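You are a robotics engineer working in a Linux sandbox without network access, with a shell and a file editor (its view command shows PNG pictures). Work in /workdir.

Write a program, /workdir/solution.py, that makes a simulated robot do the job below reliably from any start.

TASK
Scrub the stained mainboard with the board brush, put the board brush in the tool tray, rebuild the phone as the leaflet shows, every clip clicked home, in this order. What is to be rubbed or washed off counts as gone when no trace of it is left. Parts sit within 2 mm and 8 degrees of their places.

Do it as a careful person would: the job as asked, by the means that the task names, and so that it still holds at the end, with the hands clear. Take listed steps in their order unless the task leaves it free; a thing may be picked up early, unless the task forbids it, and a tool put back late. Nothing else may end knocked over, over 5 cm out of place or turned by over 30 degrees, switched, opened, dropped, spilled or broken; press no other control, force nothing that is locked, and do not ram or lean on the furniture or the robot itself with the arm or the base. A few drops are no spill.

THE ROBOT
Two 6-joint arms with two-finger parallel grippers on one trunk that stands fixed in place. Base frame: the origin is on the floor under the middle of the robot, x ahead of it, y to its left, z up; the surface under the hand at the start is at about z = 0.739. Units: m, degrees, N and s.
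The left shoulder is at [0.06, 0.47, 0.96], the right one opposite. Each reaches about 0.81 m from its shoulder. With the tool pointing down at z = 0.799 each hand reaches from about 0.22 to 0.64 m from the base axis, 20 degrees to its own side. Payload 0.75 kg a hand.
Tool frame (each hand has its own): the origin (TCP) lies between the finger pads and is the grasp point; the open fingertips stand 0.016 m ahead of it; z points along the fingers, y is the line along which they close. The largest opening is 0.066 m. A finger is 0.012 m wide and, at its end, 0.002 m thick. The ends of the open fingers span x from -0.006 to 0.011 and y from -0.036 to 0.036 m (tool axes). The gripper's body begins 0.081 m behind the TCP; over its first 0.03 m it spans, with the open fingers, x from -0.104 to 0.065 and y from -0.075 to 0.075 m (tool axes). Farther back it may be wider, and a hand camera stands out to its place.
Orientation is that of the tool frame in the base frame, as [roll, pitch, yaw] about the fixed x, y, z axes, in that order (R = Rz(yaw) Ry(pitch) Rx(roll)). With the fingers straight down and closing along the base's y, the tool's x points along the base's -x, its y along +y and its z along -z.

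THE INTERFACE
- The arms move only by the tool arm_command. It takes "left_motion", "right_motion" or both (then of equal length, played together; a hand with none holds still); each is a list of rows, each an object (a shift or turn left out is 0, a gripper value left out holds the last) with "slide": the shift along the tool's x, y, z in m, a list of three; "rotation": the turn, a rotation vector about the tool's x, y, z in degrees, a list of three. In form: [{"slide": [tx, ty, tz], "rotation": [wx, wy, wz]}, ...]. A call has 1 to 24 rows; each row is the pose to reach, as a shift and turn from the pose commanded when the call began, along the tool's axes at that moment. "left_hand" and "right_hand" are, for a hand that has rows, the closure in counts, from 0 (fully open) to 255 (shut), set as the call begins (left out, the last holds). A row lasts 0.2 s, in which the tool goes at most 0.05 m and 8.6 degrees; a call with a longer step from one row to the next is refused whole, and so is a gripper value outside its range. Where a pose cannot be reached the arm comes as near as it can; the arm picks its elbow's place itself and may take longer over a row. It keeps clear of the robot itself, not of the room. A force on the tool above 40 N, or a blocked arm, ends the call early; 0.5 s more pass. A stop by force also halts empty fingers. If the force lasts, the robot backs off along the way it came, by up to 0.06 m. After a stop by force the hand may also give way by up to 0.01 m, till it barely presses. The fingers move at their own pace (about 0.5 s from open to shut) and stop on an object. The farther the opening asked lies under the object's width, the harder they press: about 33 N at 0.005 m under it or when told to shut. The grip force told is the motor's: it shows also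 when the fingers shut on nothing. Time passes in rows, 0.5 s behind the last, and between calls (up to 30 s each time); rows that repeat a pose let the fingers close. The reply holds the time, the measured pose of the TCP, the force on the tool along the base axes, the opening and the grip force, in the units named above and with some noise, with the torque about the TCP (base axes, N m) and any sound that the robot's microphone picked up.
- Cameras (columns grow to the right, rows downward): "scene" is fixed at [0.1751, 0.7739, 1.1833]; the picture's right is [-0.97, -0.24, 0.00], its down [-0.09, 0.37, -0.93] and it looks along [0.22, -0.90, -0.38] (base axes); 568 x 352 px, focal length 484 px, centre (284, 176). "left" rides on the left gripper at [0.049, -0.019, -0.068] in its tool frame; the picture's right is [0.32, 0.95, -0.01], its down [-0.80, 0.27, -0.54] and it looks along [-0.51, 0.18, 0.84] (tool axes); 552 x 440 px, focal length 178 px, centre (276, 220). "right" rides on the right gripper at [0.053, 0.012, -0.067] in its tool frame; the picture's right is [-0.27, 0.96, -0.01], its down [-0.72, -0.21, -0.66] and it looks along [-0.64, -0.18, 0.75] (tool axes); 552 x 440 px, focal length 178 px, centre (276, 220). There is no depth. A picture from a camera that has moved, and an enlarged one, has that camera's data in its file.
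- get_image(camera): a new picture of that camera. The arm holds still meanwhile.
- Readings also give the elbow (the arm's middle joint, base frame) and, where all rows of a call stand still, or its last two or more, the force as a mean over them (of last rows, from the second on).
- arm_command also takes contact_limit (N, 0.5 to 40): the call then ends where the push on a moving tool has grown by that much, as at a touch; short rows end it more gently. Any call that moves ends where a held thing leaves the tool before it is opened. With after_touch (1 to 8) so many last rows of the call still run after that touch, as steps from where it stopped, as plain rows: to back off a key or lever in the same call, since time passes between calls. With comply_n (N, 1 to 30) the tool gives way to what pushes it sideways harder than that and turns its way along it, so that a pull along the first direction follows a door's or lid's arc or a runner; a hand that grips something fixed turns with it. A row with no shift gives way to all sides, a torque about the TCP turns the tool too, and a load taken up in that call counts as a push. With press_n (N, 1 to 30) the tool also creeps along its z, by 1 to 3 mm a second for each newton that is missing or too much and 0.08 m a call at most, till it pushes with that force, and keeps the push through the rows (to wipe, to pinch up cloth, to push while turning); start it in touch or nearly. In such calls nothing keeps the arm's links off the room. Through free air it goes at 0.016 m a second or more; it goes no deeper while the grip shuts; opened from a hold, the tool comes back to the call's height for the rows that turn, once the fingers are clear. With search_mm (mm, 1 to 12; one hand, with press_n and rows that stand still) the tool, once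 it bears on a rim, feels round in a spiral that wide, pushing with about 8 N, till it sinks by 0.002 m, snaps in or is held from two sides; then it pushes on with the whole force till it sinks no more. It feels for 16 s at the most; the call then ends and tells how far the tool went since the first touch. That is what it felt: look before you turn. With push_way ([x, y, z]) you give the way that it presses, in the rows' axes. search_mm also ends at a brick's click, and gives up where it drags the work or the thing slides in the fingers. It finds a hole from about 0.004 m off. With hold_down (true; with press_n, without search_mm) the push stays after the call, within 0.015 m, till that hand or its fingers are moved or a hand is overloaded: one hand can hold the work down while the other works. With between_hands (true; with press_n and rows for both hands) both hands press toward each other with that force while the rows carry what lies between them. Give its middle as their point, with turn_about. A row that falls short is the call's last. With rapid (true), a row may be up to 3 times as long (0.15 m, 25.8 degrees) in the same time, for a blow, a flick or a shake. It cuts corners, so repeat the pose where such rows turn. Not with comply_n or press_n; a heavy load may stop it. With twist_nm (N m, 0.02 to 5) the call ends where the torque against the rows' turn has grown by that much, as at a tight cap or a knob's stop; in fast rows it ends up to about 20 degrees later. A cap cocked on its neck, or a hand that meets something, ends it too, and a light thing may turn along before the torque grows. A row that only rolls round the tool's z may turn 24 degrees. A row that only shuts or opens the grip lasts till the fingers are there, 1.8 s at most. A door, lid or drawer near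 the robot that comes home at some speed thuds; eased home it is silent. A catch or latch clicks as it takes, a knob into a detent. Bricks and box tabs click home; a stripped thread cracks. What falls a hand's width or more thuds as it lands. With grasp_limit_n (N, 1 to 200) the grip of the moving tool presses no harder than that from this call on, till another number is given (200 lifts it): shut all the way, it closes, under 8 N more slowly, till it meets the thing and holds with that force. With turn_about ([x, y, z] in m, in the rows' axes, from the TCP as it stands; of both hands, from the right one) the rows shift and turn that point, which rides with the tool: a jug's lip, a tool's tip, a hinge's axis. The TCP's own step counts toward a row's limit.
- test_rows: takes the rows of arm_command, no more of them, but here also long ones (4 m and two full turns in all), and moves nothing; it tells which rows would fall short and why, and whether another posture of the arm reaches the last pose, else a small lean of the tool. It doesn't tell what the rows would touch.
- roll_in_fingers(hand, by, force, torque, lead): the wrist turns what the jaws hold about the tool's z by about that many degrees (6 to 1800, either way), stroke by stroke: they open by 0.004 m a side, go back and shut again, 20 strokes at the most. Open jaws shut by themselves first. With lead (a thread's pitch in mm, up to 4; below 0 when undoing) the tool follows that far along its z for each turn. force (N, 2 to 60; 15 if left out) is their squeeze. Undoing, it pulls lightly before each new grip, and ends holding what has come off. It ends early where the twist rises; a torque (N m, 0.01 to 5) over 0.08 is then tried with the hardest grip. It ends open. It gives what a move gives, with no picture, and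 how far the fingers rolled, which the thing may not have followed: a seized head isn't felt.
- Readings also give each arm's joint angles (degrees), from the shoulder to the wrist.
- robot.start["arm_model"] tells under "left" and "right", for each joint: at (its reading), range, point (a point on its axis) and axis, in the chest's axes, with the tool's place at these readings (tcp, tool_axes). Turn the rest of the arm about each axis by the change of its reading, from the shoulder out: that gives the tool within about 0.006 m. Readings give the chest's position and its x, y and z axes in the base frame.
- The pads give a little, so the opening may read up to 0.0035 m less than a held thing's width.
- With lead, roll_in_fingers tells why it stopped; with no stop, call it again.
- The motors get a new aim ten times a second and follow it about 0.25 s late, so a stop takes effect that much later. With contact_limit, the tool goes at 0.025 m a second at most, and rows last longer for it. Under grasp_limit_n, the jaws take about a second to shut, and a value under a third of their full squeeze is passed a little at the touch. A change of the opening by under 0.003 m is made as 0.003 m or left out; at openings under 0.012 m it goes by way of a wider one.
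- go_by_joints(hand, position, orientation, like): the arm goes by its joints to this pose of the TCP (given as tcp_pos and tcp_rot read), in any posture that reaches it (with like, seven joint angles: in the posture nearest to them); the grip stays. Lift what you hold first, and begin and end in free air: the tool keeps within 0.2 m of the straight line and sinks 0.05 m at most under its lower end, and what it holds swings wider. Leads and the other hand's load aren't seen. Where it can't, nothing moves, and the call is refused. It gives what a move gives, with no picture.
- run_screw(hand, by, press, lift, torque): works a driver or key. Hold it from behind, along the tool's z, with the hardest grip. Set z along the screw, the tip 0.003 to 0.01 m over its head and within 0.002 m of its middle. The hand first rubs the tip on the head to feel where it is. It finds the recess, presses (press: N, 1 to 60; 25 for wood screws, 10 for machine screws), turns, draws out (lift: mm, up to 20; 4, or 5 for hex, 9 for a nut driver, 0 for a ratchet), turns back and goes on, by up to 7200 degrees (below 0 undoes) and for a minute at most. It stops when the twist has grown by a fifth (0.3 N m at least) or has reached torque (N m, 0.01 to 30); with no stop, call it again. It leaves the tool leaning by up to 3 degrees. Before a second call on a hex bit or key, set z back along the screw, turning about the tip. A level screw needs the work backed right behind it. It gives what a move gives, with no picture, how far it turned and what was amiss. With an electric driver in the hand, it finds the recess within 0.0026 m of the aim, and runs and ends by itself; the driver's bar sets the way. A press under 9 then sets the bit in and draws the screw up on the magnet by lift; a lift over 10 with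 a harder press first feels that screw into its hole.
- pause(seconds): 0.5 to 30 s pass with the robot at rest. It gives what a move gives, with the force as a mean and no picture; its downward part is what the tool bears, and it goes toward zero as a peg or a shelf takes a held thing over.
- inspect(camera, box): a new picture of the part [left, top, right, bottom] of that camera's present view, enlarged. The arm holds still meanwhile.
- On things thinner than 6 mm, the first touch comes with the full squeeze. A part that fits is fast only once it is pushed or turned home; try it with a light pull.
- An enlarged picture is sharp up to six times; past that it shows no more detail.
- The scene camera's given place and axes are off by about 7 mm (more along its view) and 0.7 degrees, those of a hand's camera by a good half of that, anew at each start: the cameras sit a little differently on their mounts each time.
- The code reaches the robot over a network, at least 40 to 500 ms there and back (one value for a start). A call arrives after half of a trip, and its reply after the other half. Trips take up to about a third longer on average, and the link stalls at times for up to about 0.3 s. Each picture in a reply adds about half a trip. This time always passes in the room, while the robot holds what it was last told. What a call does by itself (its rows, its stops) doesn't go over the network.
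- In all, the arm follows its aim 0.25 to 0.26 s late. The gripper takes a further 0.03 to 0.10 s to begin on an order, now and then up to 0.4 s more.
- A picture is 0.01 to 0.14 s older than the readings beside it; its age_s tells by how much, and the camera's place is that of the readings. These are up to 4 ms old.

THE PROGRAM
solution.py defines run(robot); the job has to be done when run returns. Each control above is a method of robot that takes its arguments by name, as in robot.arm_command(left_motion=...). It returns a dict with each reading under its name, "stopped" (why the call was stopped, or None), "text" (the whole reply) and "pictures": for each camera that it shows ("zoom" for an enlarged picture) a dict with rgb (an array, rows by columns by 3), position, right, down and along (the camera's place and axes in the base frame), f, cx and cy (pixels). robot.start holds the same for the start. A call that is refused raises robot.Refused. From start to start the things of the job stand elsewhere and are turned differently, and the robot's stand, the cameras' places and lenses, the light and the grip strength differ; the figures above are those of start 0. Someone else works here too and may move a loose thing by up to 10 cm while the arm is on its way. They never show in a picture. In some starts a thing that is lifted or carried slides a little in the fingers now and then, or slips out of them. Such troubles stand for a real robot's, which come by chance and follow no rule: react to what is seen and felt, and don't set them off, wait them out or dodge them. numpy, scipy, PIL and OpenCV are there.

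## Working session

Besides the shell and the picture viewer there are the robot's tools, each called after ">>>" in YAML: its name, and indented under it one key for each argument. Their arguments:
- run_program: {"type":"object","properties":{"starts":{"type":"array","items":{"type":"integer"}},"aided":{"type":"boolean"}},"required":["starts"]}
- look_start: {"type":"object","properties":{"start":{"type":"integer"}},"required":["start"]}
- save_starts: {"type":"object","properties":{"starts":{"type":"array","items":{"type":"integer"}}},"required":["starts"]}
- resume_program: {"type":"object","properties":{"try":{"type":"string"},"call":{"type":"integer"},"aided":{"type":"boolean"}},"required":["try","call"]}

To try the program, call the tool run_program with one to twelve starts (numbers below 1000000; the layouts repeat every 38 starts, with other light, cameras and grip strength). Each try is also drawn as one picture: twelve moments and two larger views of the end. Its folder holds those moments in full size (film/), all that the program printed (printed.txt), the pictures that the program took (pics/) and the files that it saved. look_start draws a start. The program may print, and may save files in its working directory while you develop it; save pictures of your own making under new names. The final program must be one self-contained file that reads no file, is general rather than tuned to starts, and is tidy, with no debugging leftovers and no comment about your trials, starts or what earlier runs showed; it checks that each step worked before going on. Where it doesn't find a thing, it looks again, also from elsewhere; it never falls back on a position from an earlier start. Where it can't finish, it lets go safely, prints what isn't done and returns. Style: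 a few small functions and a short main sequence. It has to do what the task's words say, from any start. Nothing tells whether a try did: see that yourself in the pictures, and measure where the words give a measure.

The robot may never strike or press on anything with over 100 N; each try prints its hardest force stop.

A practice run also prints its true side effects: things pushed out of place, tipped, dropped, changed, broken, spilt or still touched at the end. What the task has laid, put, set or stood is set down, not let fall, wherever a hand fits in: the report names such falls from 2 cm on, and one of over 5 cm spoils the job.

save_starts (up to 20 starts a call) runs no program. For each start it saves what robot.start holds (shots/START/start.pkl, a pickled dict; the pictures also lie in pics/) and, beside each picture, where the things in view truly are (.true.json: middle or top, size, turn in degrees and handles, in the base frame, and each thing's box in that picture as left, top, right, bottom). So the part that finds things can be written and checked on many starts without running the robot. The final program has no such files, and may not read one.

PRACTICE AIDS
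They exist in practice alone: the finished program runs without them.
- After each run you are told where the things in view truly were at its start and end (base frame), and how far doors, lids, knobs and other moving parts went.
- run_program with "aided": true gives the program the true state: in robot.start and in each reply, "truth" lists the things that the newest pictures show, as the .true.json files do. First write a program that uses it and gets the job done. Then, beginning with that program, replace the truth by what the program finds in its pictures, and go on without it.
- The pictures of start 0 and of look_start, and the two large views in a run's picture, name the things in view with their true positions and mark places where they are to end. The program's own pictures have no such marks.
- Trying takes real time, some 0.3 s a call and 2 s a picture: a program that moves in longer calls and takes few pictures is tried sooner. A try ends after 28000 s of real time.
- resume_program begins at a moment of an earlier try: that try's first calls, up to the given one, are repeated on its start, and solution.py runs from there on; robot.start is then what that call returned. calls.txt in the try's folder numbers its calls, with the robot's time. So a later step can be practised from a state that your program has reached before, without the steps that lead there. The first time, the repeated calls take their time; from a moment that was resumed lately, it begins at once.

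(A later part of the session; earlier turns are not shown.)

```bash
cd /workdir; ls; wc -l src/*; cat mk.sh rs.sh
```

```text
a3.py
a4.py
a5.py
b1.py
b10.py
b2.py
b3.py
b4.py
b5.py
b6.py
b7.py
b8.py
b9.py
ba.py
d36.py
e1.py
e50.py
e51.py
e52.py
ed.py
f1.py
f2.py
f3.py
f4.py
geo.py
insp.pkl
kin.py
lg.py
lib0.py
lib1.py
loads.pkl
lt.sh
m1.py
m2.py
mf.py
mk.sh
mont.py
names.py
off.py
parts0.py
pg.py
pics
rs.sh
runs
sh.sh
shots
sim.pkl
sm.sh
smoke.py
solution.py
spots0.pkl
spots1.pkl
src
src_ctx10
src_ctx11
src_ctx12
src_ctx13
src_ctx14
src_ctx15
src_ctx16
src_ctx17
src_ctx18
src_ctx19
src_ctx4
src_ctx7
src_ctx8
src_ctx9
st.py
start0
t1.py
t10.py
t100.py
t101.py
t102.py
t11.py
t12.py
t13.py
t14.py
t15.py
t16.py
t17.py
t18.py
t19.py
t2.py
t20.py
t21.py
t22.py
t23.py
t24.py
t3.py
t30.py
t31.py
t32.py
t33.py
t34.py
t35.py
t36.py
t37.py
t38.py
t39.py
t4.py
t40.py
t41.py
t42.py
t43.py
t44.py
t45.py
t46.py
t47.py
t48.py
t49.py
t5.py
t50.py
t51.py
t52.py
t53.py
t54.py
t55.py
t56.py
t57.py
t58.py
t59.py
t6.py
t60.py
t61.py
t62.py
t63.py
t63b.py
t64.py
t65.py
t66.py
t67.py
t68.py
t69.py
t7.py
t70.py
t71.py
t72.py
t73.py
t74.py
t75.py
t76.py
t77.py
t78.py
t79.py
t8.py
t80.py
t81.py
t82.py
t83.py
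t84.py
t85.py
t86.py
t87.py
t88.py
t89.py
t9.py
t90.py
t91.py
t92.py
t93.py
t94.py
t95.py
t96.py
t97.py
t98.py
t99.py
truth.py
v
x1.py
x10.py
x11.py
x12.py
x13.py
x14.py
x15.py
x2.py
x3.py
x4.py
x5.py
x6.py
x7.py
x8.py
x9.py
x_common.py
x_hand.py
   128 src/a_math.py
   237 src/b_shapes.py
   477 src/c_vision.py
    83 src/d_parts.py
   318 src/e_arm.py
   212 src/f_plan.py
   320 src/g_hand.py
   327 src/h_bench.py
   222 src/i_job.py
   175 src/z_debug.py
  2499 total
#!/bin/bash
# usage: mk.sh experiment.py
cd /workdir; cat src/a_math.py src/b_shapes.py src/c_vision.py src/d_parts.py src/e_arm.py src/f_plan.py src/g_hand.py src/h_bench.py src/i_job.py src/z_debug.py "$@" > solution.py; python3 -c "import solution"
#!/bin/bash
# rs.sh TRY CALL LAST [extra.py]: build solution.py that resumes from that checkpoint
echo "RES,CALL,LAST='$1',$2,${3:-99}" > /tmp/res.py; /workdir/mk.sh x_common.py /tmp/res.py x10.py $4 $5
```

```bash
cd /workdir; cat src/f_plan.py src/g_hand.py
```

```text
# ---------------------------------------------------------------- planning

CARRY = 46      # how high over the table the fingertips travel
BODY = np.c_[polygon(65, 25, 0, 50, -104, 25, -104, -25, 0, -50, 65, -25), np.full(6, -81)]    # the gripper's corners
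CAMERA = np.array([51, 0, -68])
HOUSING = CAMERA + np.c_[box(29, 60), np.full(4, 7)]
SHANKS = np.concatenate([Fingers(20).blades(length) for length in (25, 50)])[:, [4, 7]].reshape(-1, 3)


def hand_angles(T):
    """The yaw, the lean and the bank of a tool pose."""
    return heading(T[:, 1]) - 90, heading(-T[2, [2, 0]]), np.degrees(np.arcsin(T[2, 1]))


def spread(poses, points):
    """The points at each of many poses."""
    return points @ np.swapaxes(poses[..., :3, :3], -1, -2) + poses[..., None, :3, 3]


def off_trunk(T):
    """How far the gripper's body stays from the robot's own at these tool poses."""
    return (spread(T, BODY) @ [1, 0, 0.3]).min(-1) - 434


def strain(arm, T):
    """How awkward tool poses are for an arm; infinite where it cannot take them."""
    q = inverse(arm.side, T) - arm.offsets(np.array([0, 62, 45, 0, 45, 0]))
    _, lift, elbow, twist, bend, roll = np.moveaxis(abs(q), -1, 0)
    lean = np.degrees(np.arccos(np.clip(-T[..., 2, 2], -1, 1)))
    terms = [lean / 40, (55 - elbow) / 15, (lift - 64) / 4, twist / 70, (28 - bend) / 15, roll / 300, 1 - off_trunk(T) / 35]
    possible = np.all([lift < 70, elbow > 20, twist < 100, bend > 15, bend < 118, roll < 160, lean < 62, terms[-1] < 1], 0)
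    return np.where(possible, np.square(np.maximum(terms, 0)).sum(0), np.inf)


def effort(bench, T):
    """The strain of tool poses for each arm; infinite too where the hand would meet the jig or the trays."""
    cost = np.array([strain(arm, T) for arm in bench.arms])
    some = np.isfinite(cost).any(0)
    x, y, z = np.moveaxis(spread(inv(bench.phone.pose) @ T[some], np.r_[BODY, HOUSING, SHANKS]), -1, 0)
    blocked = ((abs(x) < 99.5) & (abs(y) < 57.5) & (z < 7)).any(1) | (z[:, :len(BODY)] < 16 - JIG).any(1)
    cost[:, some] += np.where(blocked, np.inf, 0)
    return cost


def aloft(arm, T, height=CARRY):
    return raised(T, max(0, arm.belief.table + height - apply(T, TIP)[2]))


def in_reach(arm, T, elbow=45):
    """The pose, shifted as far as it takes to keep the hand over the bench, and the elbow bent and off the wall."""
    T = pose([max(0, 25 - off_trunk(T)), max(0, arm.fence - T[1, 3]), 0]) @ T
    inward = pose(-2 * unit((T[:3, 3] - SHOULDER[arm.side]) * [T[0, 3] > 330, 1, 0]))
    while arm.joints_for(T)[2] < elbow:
        T = inward @ T
    while arm.joints_for(T)[1] < -15:
        T = pose(5 * X) @ T
    return T


def route(arm, A, B):
    """Tool poses from A to B along which the wrist stays within its limits and a held thing stays level."""
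    (yaw_a, *tilts_a), (yaw_b, *tilts_b) = hand_angles(A), hand_angles(B)
    q_a, q_b = arm.joints_for(A), arm.joints_for(B)
    turn = wrap(yaw_b - yaw_a)
    for turn in (turn, turn - np.copysign(360, turn)):
        a, b = np.r_[apply(A, TIP), yaw_a, tilts_a], np.r_[apply(B, TIP), yaw_a + turn, tilts_b]
        stops = np.linspace(a, b, int(max(norm((b - a)[:3]) / 29, norm((b - a)[3:]) / 6.3)) + 2)
        path = [in_reach(arm, hand_pose(s[:3], *s[3:]), min(40, q_a[2], q_b[2])) for s in stops[1:-1]] + [B]
        q = np.array([q_a] + [arm.joints_for(T) for T in path])
        if abs(np.diff(q, axis=0)).max() < 45 and abs(q[1:, [3, 5]]).max() < 172 and q[:, 4].max() < 124:
            return path
    return None


def pinch(lean, depth):
    """The tool pose with the blades centred on the origin and their lowest corner so far under it."""
    T = hand_pose(0 * Z, 0, lean)
    T = raised(T, -depth - lowest(T))
    blade = apply(T, np.r_[BLADE_END[1:3], BLADE_END[1:3] + 30 * BLADE_TAPER[1:3]])
    corner = blade[:2, 2].argmin()
    sides = [np.interp(0, blade[i, 2] + [0, 1e-3, 2e-3], blade[i, 0]) for i in ([corner, 0, 2], [corner, 1, 3])]
    return pose(-np.mean(sides) * X) @ T


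def on_posts(item, table):
    return tilt(item.pose) < 10 and item.pose[2, 3] - table > (POST + TRAY) / 2 and not item.on_jig


def ground(item, table):
    """The height of what is under the fingers beside an item."""
    return (item.pose[2, 3] if tilt(item.pose) < 1.5 else item.foot) - (POST - TRAY) * on_posts(item, table)


def lies_true(item):
    """Whether an item is so large and flat that its tilt can be trusted, and the hand has to follow it."""
    return isinstance(item, Part) and not item.small


def grasps(bench, item):
    """All ways to pinch an item where it lies: tool poses, widths, and what speaks against each, anywhere and here."""
    options, floor, raised_up = [], ground(item, bench.belief.table), on_posts(item, bench.belief.table)
    for grip in item.grips[:2 if item.roll else None]:
        centre, closing = apply(item.pose, [grip.x, grip.y, item.waist]), (item.pose @ spin(grip.yaw * Z))[:3, 1]
        slope = closing[2] * (lies_true(item) and abs(closing[2]) < 0.55)
        jaws = pose(centre, (heading(closing) - 90) * Z) @ spin(np.degrees(np.arcsin(slope)) * X)
        fingers = Fingers(grip.width + 6).outline()[::7]
        at_corners = raised_up and item.fold == 24 and abs(wrap(heading(closing) - bench.post_yaw, 90)) > 14
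        bottom = item.foot + 0.2 if at_corners else floor + abs(slope) * grip.width / 2 + 0.75 * item.chunky
        for lean in range(-40, 51, 5):
            T = pinch(lean, min(item.depth, grip.depth, centre[2] - bottom))
            for flip, shift in product((0, 180), (0,) if item.thin else (0, -3.5, 3.5)):
                G = jaws @ spin(flip * Z) @ pose(shift * X) @ T
                on_item = inv(item.pose) @ G
                crowded = 1e3 * (grip.against >= 3) if raised_up else 25 * item.clutter(apply(on_item, fingers))
                missed = sum(np.exp(-(norm(as_vector(inv(on_item) @ M)[3:]) / 25) ** 2) for M in item.misses)
                edge_on = item.thin * (max(0, 28 - abs(apply(on_item, CAMERA)[2])) / 6) ** 2
                options.append((G, grip.width, grip.against + abs(shift) / 4,
                                15 * closing[2] ** 2 + crowded + 2 * missed + edge_on + 3 * at_corners))
    starts, widths, against, here = (np.array(column) for column in zip(*options))
    over = hindrance(bench.phone, starts, widths)
    starts[:, 2, 3] += np.minimum(over, item.shape.face / 3) * (len(item.misses) % 2 == 0)
    return starts, widths, against, here + over ** 2 + 2 * intrusion(bench.phone, starts, widths) ** 2


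def intrusion(phone, T, widths):
    """How deep fingers that are open round things of these widths would be in the jig at the tool poses T."""
    blades = np.array([np.vstack(Fingers(width + 7).blades(9) + Fingers(width + 7).blades(20)) for width in widths])
    x, y, z = np.moveaxis(spread(inv(phone.pose) @ T, blades), -1, 0)
    return np.min([98 - abs(x), 56 - abs(y), -1 - z], 0).max(-1).clip(0)


def hindrance(phone, T, widths):
    """How far fingers round things of these widths have to stay over the tool poses T, to clear what is in the phone."""
    tips = spread(inv(phone.pose) @ T, np.array([np.concatenate(Fingers(width + 3).blades(4)) for width in widths]))
    near, over = (abs(tips[..., :2]) < [80, 40]).all(-1).any(-1), np.zeros(T.shape[:-2])
    over[near] = np.maximum(0, -phone.shape.clearance(tips[near], 2.5))
    return over


def easiest(bench, cost, starts, ends, widths):
    """Of the ways to carry, indexed by arm, end and grasp, the cheapest that a wrist can follow."""
    for a, end, g in zip(*np.unravel_index(np.argsort(cost, None)[:150], cost.shape)):
        arm = bench.arms[a]
        if np.isfinite(cost[a, end, g]) and route(arm, aloft(arm, starts[g]), aloft(arm, ends[end, g])):
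            return Carry(arm, starts[g], widths[g], ends[end, g], end, cost[a, end, g])
    return Carry(None, None, 0, None, 0, np.inf)


Carry = namedtuple("Carry", "arm start width end goal cost")


def plan_carry(bench, item, goals, stops=()):
    """The first leg of the easiest way to one of the goals, if need be by way of stops on the table."""
    starts, widths, against, here = grasps(bench, item)
    ends = np.array([*goals, *stops])[:, None] @ inv(item.pose if lies_true(item) else level(item.pose)) @ starts
    cost, is_stop = effort(bench, ends), np.arange(len(ends)) >= len(goals)
    flat_view = np.maximum(0, 38 - ends[~is_stop][..., 2, :3] @ (CAMERA - TIP)) * isinstance(item, Part)
    cost[:, ~is_stop] += ((hindrance(bench.phone, ends[~is_stop], widths) / 3) ** 2 + (flat_view / 5) ** 2
                          + np.where(against < SKEW, 0, np.inf))
    rest = np.array([4 * (tilt(goal) > 3) for goal in goals] + [np.inf] * len(stops), float)
    for _ in range(2):
        onward = (cost + rest[:, None]).min(1, keepdims=True) + against
        rest[is_stop] = 1.5 + 1.5 * item.thin + 2 * item.stops_made + (cost + onward).min((0, 2))[is_stop]
    rest += norm(ends[:, 0, :3, 1] - starts[0, :3, 1], axis=1) * item.shape.radius / 150
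    return easiest(bench, (effort(bench, starts) + against + here)[:, None] + cost + rest[:, None], starts, ends, widths)


def plan_turn(bench, item, stops):
    """The carry to one of the stops that turns an item farthest toward upright."""
    starts, widths, against, here = grasps(bench, item)
    options = [(stop[:3, 3] + height * Z, heading(stop[:3, 3] - shoulder), lean) for stop in stops[::len(stops) // 6 + 1]
               for shoulder in SHOULDER.values() for lean in range(-45, 61, 5) for height in (8, 14, 20)]
    ends = np.array([hand_pose(*option) for option in options])
    up = unit(item.pose[:3, 2] @ starts[:, :3, :3] * [1, 0, 1])
    askew = np.degrees(np.arccos(np.clip(ends[:, 2, :3] @ up.T, -1, 1)))
    release = effort(bench, ends) + [(tip[2] - bench.belief.table) / 15 for tip, _, _ in options]
    cost = (effort(bench, starts) + against + here)[:, None] + release[..., None] + askew / 12 + 5 * (askew > 91)
    return easiest(bench, cost, starts, np.broadcast_to(ends[:, None], (*askew.shape, 4, 4)), widths)


def plan_leg(bench, item, goals):
    """The next carry on an item's way to one of the goals, and whether it is the last."""
    if tilt(item.pose) > (12 if item.shape.radius < SHORT else 50):
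        return plan_turn(bench, item, bench.stops(item)), False
    if tilt(item.pose) > 12:
        return plan_carry(bench, item, bench.stops(item)), False
    carry = plan_carry(bench, item, goals)
    if carry.cost > 3 + 2 * item.stops_made:
        carry = plan_carry(bench, item, goals, bench.stops(item))
    item.stops_made += carry.goal >= len(goals)
    return carry, carry.goal < len(goals)


def plan_touch(bench, part):
    """The arm, the tool pose and the opening that best bring a corner of each fingertip onto a part in the phone."""
    T = bench.phone.pose @ part.nearest_seat(inv(bench.phone.pose) @ part.pose)
    point = np.r_[apply(part.pose, part.button)[:2], apply(T, part.button)[2]]
    yaws, leans = np.transpose(list(product(range(0, 360, 15), (-20, -12, 12, 16, 20, 25, 30, 35, 40, 45, 50))))
    poses = np.array([hand_pose(point, heading(part.pose[:, 0]) + yaw, lean) @ pose([-TIP_WIDTH / 2 * np.sign(lean), 0, 0.2])
                      for yaw, lean in zip(yaws, leans)])
    openings = [(part.span / (abs(spin(yaw * Z)[:2, 1]) + 1e-6)).min() for yaw in yaws]
    room = np.array([bench.phone.shape.clearance(apply(inv(bench.phone.pose) @ G, Fingers(opening).outline()[::3]), 1.5)
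                     for G, opening in zip(poses, openings)])
    twisting = np.ptp(part.span) * ((yaws % 90 > 0) + abs(np.sin(np.radians(2 * yaws))) * openings / 20)
    cost = (effort(bench, poses) + 3 * np.minimum(room - 0.3, 0) ** 2 + twisting
            + [np.minimum(strain(arm, raised(poses, -30)), 20) + 0.5 * (arm is not bench.arm) for arm in bench.arms])
    if not np.isfinite(cost.min()):
        raise Trouble(f"no fingertip gets to the {part.name}")
    a, k = np.unravel_index(cost.argmin(), cost.shape)
    return bench.arms[a], poses[k], openings[k]


# ---------------------------------------------------------------- handling

JIG_PLAY = [.5, .5, 0, 0, 0, .4]    # how far a touch may shift and turn the frame in the jig


def travel(arm, T, **options):
    """Bring the tool to a pose over the things on the table."""
    start, end = aloft(arm, arm.tool), aloft(arm, T)
    path = route(arm, start, end)
    if path:
        arm.go(start, *path, pace=16 if arm.load else 30, **options)
    elif arm.load:
        raise Trouble(f"the wrist cannot turn the {arm.load.name} that far")
    else:
        arm.go(in_reach(arm, aloft(arm, start, 130)))
        arm.swing(in_reach(arm, aloft(arm, end, 130)))
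        arm.go(end, **options)
    if T[2, 3] < end[2, 3] - 1:
        arm.go(T, pace=10)


def overlook(arm, point, distance, turn=0, least_lean=0):
    """A tool pose that points at the point from this high over it, leaning as little as the arm's reach allows."""
    yaw = heading(point - SHOULDER[arm.side])
    options = np.array([hand_pose(point, yaw, lean) @ spin(turn * Z) @ pose([-8, 0, -distance / np.cos(np.radians(lean))])
                        for lean in range(least_lean, 55, 5)])
    return in_reach(arm, options[np.argmin(strain(arm, options) + np.arange(len(options)) / 4)], 30)


def viewpoint(arm, T, point, side):
    """A tool pose turned like T, from which the camera sees the point past the fingers, so many degrees to one side."""
    T = aloft(arm, T)
    eye, ray = (T @ arm.mount)[:3, 3], T[:3, :3] @ np.tan(np.radians([-12, side, 45]))
    return in_reach(arm, pose(point - eye - ray * (point - eye)[2] / ray[2]) @ T, 30)


def look(arm, thing, **options):
    arm.snap(thing.middle, 2 * thing.shape.radius + 16 + 2 * options.get("within", 0))
    return arm.see(thing, **options)


def follow(arm, thing):
    """Look at a thing again, trusting this view most for where it lies across."""
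    arm.belief.loosen(thing.slot, [.5, .5, .1 if thing.landmark else .2, 0, 0, .2])
    if not look(arm, thing, least=0.25):
        raise Trouble(f"the {thing.name} is not where it was")


def examine(arm, thing, T, hiding=(), spare=0):
    """Measure where a thing is from two places, with the hand turned as in T. So many of the views may fail.

    A load is kept on the robot's side of the thing, where the table is within reach.
    """
    for side, within in zip(np.copysign([32, 12], T[0, 1]) if arm.load else (-20, 20), (12, 5)):
        travel(arm, viewpoint(arm, T, apply(T, TIP), side), opening=None if arm.load else 66)
        if thing.shape.radius > 60:
            arm.snap(apply(T, TIP), 100)
        if not thing.landmark:
            arm.belief.loosen(thing.slot, [.4, .4, .4, .05, .05, .1])
        spare -= not look(arm, thing, within=within, hiding=hiding)
        if spare < 0:
            raise Trouble(f"the {thing.name} is not where it was")


def tied(T, thing):
    """A function that gives the pose T, shifted and turned about the vertical as the thing has been since."""
    then = thing.pose
    return lambda: pose(thing.pose[:3, 3], heading((thing.pose @ inv(then))[:, 0]) * Z) @ pose(-then[:3, 3]) @ T


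def alight(arm, T, allowed):
    """Set the fingertips down lightly from just over the pose T, and again if they land more than so many mm off."""
    aim = raised(T, 5)
    for slack in (0, 0.1, 0.2, 0.4, 0.7, np.inf):
        arm.steer(aim, fingertips(arm.opening, 0), 0.6, 1, 15)
        arm.rise(apply(T, TIP)[2] - arm.tip[2] - 0.5, pace=3)
        miss = (arm.tip - apply(T, TIP)) * [1, 1, 0]
        if norm(miss) < allowed + slack:
            break
        aim = pose(-0.5 * miss.clip(-2, 2)) @ aim
        arm.rise(5)
    arm.push(2.5, raised(arm.tool, min(0, apply(T, TIP)[2] + 1.5 - arm.tip[2])))


def feel_ground(arm, item):
    """Set the open fingers down on either side of an item, and so learn how high it lies."""
    floor = ground(item, arm.belief.table)
    arm.rise(floor + 0.5 - arm.lowest, pace=4)
    arm.push(5, arm.tool)
    DEBUG.say("FEEL", item.name, "%.2f" % (arm.lowest - floor), "lean %.0f" % hand_angles(arm.tool)[1], arm.side, arm.force)
    if (-1.2 if item.on_jig else -3) < arm.lowest - floor < 3:
        arm.belief.feel(item, arm.lowest - floor)
    arm.push(0.5, arm.tool)


def feel_middle(arm, part, T):
    """Touch the middle of a broad part with the hand turned as in T, and so learn how high it lies."""
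    button = apply(part.pose, part.button)
    T = pose(button - apply(T, TIP)) @ T
    higher = touch(arm, raised(T, button[2] - lowest(T)), 20)
    DEBUG.say("FEEL", part.name, "%.2f" % higher, "lean %.0f" % hand_angles(arm.tool)[1], arm.side, arm.force)
    arm.belief.feel(part, higher)
    arm.rise(12, pace=5)


def reach_round(item, carry, phone):
    """Bring the open fingers round an item. Gives the pose in the tool's axes that it will have once they shut."""
    arm, table, pads = carry.arm, carry.arm.belief.table, fingertips(carry.width)
    raised_up, is_part = on_posts(item, table), isinstance(item, Part)
    in_phone = item.on_jig and item.foot > table + JIG + 1.5
    landmark = phone if in_phone and item.chunky else item      # single views mistake the frame's ribs for such a part
    grasp, place, item.laid = tied(carry.start, landmark), tied(item.pose, landmark), False
    item.misses.append(inv(item.pose) @ grasp())
    examine(arm, landmark, grasp())
    flat = abs(wrap(tilt(item.pose), 180)) < max(3, 150 / max(15, item.shape.radius))
    if raised_up and is_part and item.broad:
        feel_middle(arm, item, grasp())
    opening = carry.width + 8 + 5 * raised_up - 3 * in_phone
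    above = 3 + apply(item.pose, item.shape.hull)[:, 2].max() - lowest(grasp())
    travel(arm, raised(grasp(), above + 2), opening=opening)
    follow(arm, landmark)
    arm.steer(raised(grasp(), above), pads, 1, 2, 15, turn=0.6 if item.thin else 2.5)
    if norm(arm.tip - apply(raised(grasp(), above), TIP)) > 3.5:
        raise Trouble(f"the fingers do not get over the {item.name}")
    item.loose = True
    if is_part and flat and (item.thin or not in_phone) and not (raised_up and item.shape.radius > 40):
        feel_ground(arm, item)
    goal = lowest(grasp(), opening)
    if item.thin and not flat:
        arm.rise(goal - 1.5 - arm.lowest, pace=3)
    elif goal > ground(item, table) + 0.6 or abs(arm.lowest - goal) > 1.5:
        arm.rise(goal - arm.lowest, pace=4)
        follow(arm, landmark)
        upright = 0.7 if goal < item.foot - 1 else 0.4 - 0.18 * item.thin + item.roughness[2]
        arm.steer(grasp(), pads * [0.3, 0.5, 1], 0.7 if item.small else 1.3, upright, 20)
        if norm(arm.tip - apply(grasp(), TIP)) > (2.5 if raised_up else 5):
            raise Trouble(f"the fingers do not get round the {item.name}")
    else:
        follow(arm, landmark)
        if item.small and norm((arm.tip - apply(grasp(), TIP))[:2]) > 0.8:
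            arm.rise(5)
            alight(arm, grasp(), 0.7)
    if landmark is phone:
        item.pose = place()
    DEBUG.say("before", as_vector(inv(grasp()) @ arm.tool), "low %.2f" % (arm.lowest - item.foot), arm.force)
    return nudge(as_vector(inv(arm.tool) @ grasp()) * [1, 0, 1, 0, 1, 0]) @ inv(grasp()) @ item.pose


def pick(item, carry, phone):
    """Pinch an item as planned, and lift it. Tells whether the fingers have it squarely."""
    arm, held = carry.arm, reach_round(item, carry, phone)
    height = arm.tip[2]
    arm.grip(0, 6, force=3 * (arm.lowest < ground(item, arm.belief.table) + 0.5), grasp_limit_n=15)
    DEBUG.say("SHUT %s %.1f of %.1f" % (item.name, arm.opening, carry.width))
    squarely = abs(arm.opening + 0.7 - carry.width) < (1.5 if item.small or item.on_jig else 3.5)
    on_table = item.foot < arm.belief.table + POST - 4
    if not (0.5 * min(carry.width, 12) < arm.opening < carry.width + 2.5 and (squarely or on_table)):
        raise Trouble(f"the fingers missed the {item.name}")
    arm.belief.put(item, held, item.roughness + [.5, .5, .2, 1, 1, 1.5], arm)
    arm.load, item.last_view = item, None
    look(arm, item)
    arm.rise(20)
    DEBUG.say("rose %.1f" % (arm.tip[2] - height))
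    if arm.tip[2] < height + 14.5:
        arm.rise(height - arm.tip[2], pace=4)
        let_go(arm, item.place, np.full(6, 3))
        raise Trouble(f"the {item.name} does not come away freely")
    item.misses, item.sightings, item.traces = [], [], []
    return squarely


def unmoved(item, view, T):
    """Whether the edges about a small item in the fingers look as they did in the last view of it."""
    before, item.last_view = item.last_view, view
    if before is None or not item.small:
        return False
    before.screens = view.screens
    then, now = (Edges(each, item.shape.edges(inv(T)[:3, 3]), T, 1.5, 0.12).score.ravel() for each in (before, view))
    return len(then) == len(now) > 0 and np.corrcoef(then, now)[0, 1] > 0.3


def check_load(arm):
    """Measure how the load sits in the fingers, where it may have slid."""
    item, before = arm.load, arm.load.pose
    slide = adjoint(inv(item.pose) @ pose(TIP - 2 * Z)) * [3, 0.5, 3, 3, 12, 3]
    arm.snap(item.middle, 2 * item.shape.radius + 22)
    (T, _, S), view = arm.belief.expect(arm, item), arm.sight()[0]
    still = fit(view, item.shape, T, S + 0.04 ** 2 * slide @ slide.T)[0]
    slid = max(fit(view, item.shape, T, S + slide @ slide.T, hint)[0] for hint in arm.hints(item, 9))
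    farther = (0.2, 1) if unmoved(item, view, T) else (1,)
    DEBUG.say("  load %.2f %.2f" % (still, slid))
    for share in farther if slid > max(0.4, still + 0.15) else (0.04, 0.2, 1):
        arm.belief.loosen(item.slot, share * slide)
        if arm.see(item, 0.18, within=9 * (share == 1)):
            break
    else:
        raise Trouble(f"the {item.name} is not to be seen in the fingers")
    if tilt(inv(before) @ item.pose) > 22:
        raise Trouble(f"the {item.name} has swung round in the fingers")


def let_go(arm, T, doubt):
    """Open the fingers a little, expect their load at T, and draw them away: sideways first, if one is under it."""
    item, arm.load = arm.load, None
    arm.belief.put(item, T, doubt)
    arm.grip(arm.opening + 4.5 + 5 * item.roughness[1])
    if abs(hand_angles(arm.tool)[2]) > 30:
        arm.go(pose(-25 * unit(arm.tool[:3, 2] * [1, 1, 0]) + 3 * Z) @ arm.tool, pace=4)
    arm.rise(15)


def set_down(arm, T, floor):
    """Bring the load to the tool pose T, or as near as keeps it and the fingers just off the floor, and let it go."""
    item = arm.load
    lowest = apply(T, np.r_[apply(item.pose, item.shape.hull), BLADE_END])[:, 2].min()
    T = raised(T, max(0, floor + 0.5 - lowest))
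    travel(arm, raised(T, 8))
    arm.steer(raised(T, 6), [TIP], 3, 2, 5)
    arm.rise(apply(T, TIP)[2] - arm.tip[2], pace=3)
    let_go(arm, raised(item.place, floor - item.foot), [2, 2, 1, 3, 3, 3])


def rub(arm, spot, width=25):
    """Stroke the held brush to and fro along the x of the pose spot, working across this width."""
    held = inv(arm.load.pose @ BRISTLES[arm.load.roll])
    T = spot @ pose(-width / 2 * Y) @ held
    travel(arm, raised(T, 10), opening=0, grasp_limit_n=200)
    arm.steer(raised(T, 6), [TIP], 1.5, 2, 6)
    arm.rise(-9, pace=3)
    arm.push(3, arm.tool)
    spot = raised(spot, arm.tip[2] - apply(T, TIP)[2])
    floor = arm.tip[2] - 3
    strokes = [spot @ pose([13 * (-1) ** k, y, 0]) @ held
               for k, y in enumerate(np.arange(-width / 2 - 2, width / 2 + 4, 0.5).clip(-width / 2, width / 2 + 1))]
    for k in range(0, len(strokes), 7):
        arm.go(*strokes[k:k + 7], pace=7, force=3)
        DEBUG.say("  rub", apply(inv(spot) @ arm.load.place, BRISTLES[arm.load.roll][:3, 3]), arm.force, arm.opening)
        if arm.tip[2] < floor or arm.opening < 3.5:
            raise Trouble(f"the {arm.load.name} gives way in the fingers")
    arm.rise(12, pace=4)
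    check_load(arm)


def lay_in(arm, phone, seat):
    """Hold the load just over its seat in the phone and let it go."""
    part, corners = arm.load, arm.load.shape.corners()
    gap, play = 1.5, 0.7 if part.thin and part.clip else 0.5

    def over(gap):
        T = seat @ inv(part.pose)
        points = np.vstack([apply(T, Fingers(arm.opening + wider).outline()) for wider in (0, 2.5, 4.5)]
                           + [apply(seat, part.shape.hull)])
        return phone.pose @ raised(T, gap + max(1.8, -phone.shape.clearance(points, 1)))

    def check():
        arm.snap((phone.pose @ seat)[:3, 3], 120)
        check_load(arm)
        arm.belief.loosen(phone.slot, [.2, .2, 0, 0, 0, .15])
        arm.see(phone, hiding=[part])
        if tilt(inv(arm.tool) @ over(gap)) > 5 and np.isinf(strain(arm, over(gap))):
            raise Trouble(f"the {part.name} has swung round in the fingers")

    arm.belief.loosen(phone.slot, JIG_PLAY)
    examine(arm, phone, over(20), [part], spare=1)
    part.laid = True
    travel(arm, over(6))
    check()
    for _ in range(3):
        if not arm.steer(over(gap), apply(part.pose, corners), 0.6 * play, 0.9, 25):
            gap += 0.6
        check()
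        DEBUG.say("hover", as_vector(inv(phone.pose @ seat) @ part.place), arm.force)
        if abs(apply(part.place, corners) - apply(phone.pose @ seat, corners))[:, :2].max() < play:
            break
    let_go(arm, phone.pose @ raised(seat, 1.4), [.7, .7, 1.5, 3, 3, 2])


def misfit(arm, phone, part):
    """Look at a part in the phone from three sides. Gives the motion from its seat to where it lies, if it is seen."""
    shape, seat, sights = part.shape, part.nearest_seat(inv(phone.pose) @ part.pose), []
    arm.belief.loosen(phone.slot, JIG_PLAY)
    for turn in np.array([100, 0, -100]) * np.copysign(1, arm.q[5] * MIRROR[arm.side][5]):
        T = overlook(arm, part.middle, 30 + shape.radius / 2, turn)
        travel(arm, viewpoint(arm, T, part.middle, 20), opening=66)
        arm.snap(part.middle, 2 * shape.radius + 24)
        seen = look(arm, phone, within=4, hiding=[part])
        sights.append((arm.sight()[0], inv(phone.seen) if seen else inv(phone.pose) @ arm.eye))
    view, eye = sights[0]
    survey = Survey.near(view, inv(eye) @ raised(seat, shape.face + 1), shape, 5)
    starts = seat, inv(phone.pose) @ part.pose, eye @ survey.find(shape, range(-24, 25, 3))[0][1]
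    doubt = 1.2, 1.2, .6, 40 / shape.radius, 40 / shape.radius, 3
    quality, T = max((triangulate(shape, sights, start, 0.5, doubt) for start in starts), key=first)
    DEBUG.misfit(arm, part, seat, sights, quality, T, off_colour(shape, sights, T))
    if quality < (0.33 if shape.radius < SHORT else 0.48):
        return None
    arm.belief.put(part, phone.pose @ T, np.ones(6))
    return as_vector(inv(seat) @ T) * [1, 1, 1, 1, 1, part.fold < 24]


def touch(arm, T, opening):
    """Bear down lightly with the fingertips at the pose T. Gives how far over it they come to rest."""
    arm.grip(opening, 8)
    travel(arm, raised(T, 6))
    alight(arm, T, 1 + opening / 35)
    return arm.lowest - lowest(T)


def press(arm, limit):
    """Bear down harder and harder, up to a force or a step past a click, or till the fingertips slide off."""
    T, clicks, out = arm.tool, arm.clicks, []
    for force in range(7, limit + 10, 5):
        clicked = arm.clicks > clicks
        arm.push(force, T)
        out.append("%d:%.1f/%d%s" % (force, (arm.tip - apply(T, TIP))[2], arm.force[2], "C" * (arm.clicks - clicks)))
        if clicked or arm.force[2] > limit or norm(arm.tip - apply(T, TIP)) > 3.5:
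            break
    DEBUG.say("press", np.round(hand_angles(T)), (arm.tip - apply(T, TIP)) @ spin(hand_angles(T)[0] * Z)[:3, :3], *out)
    arm.push(0, T)
```

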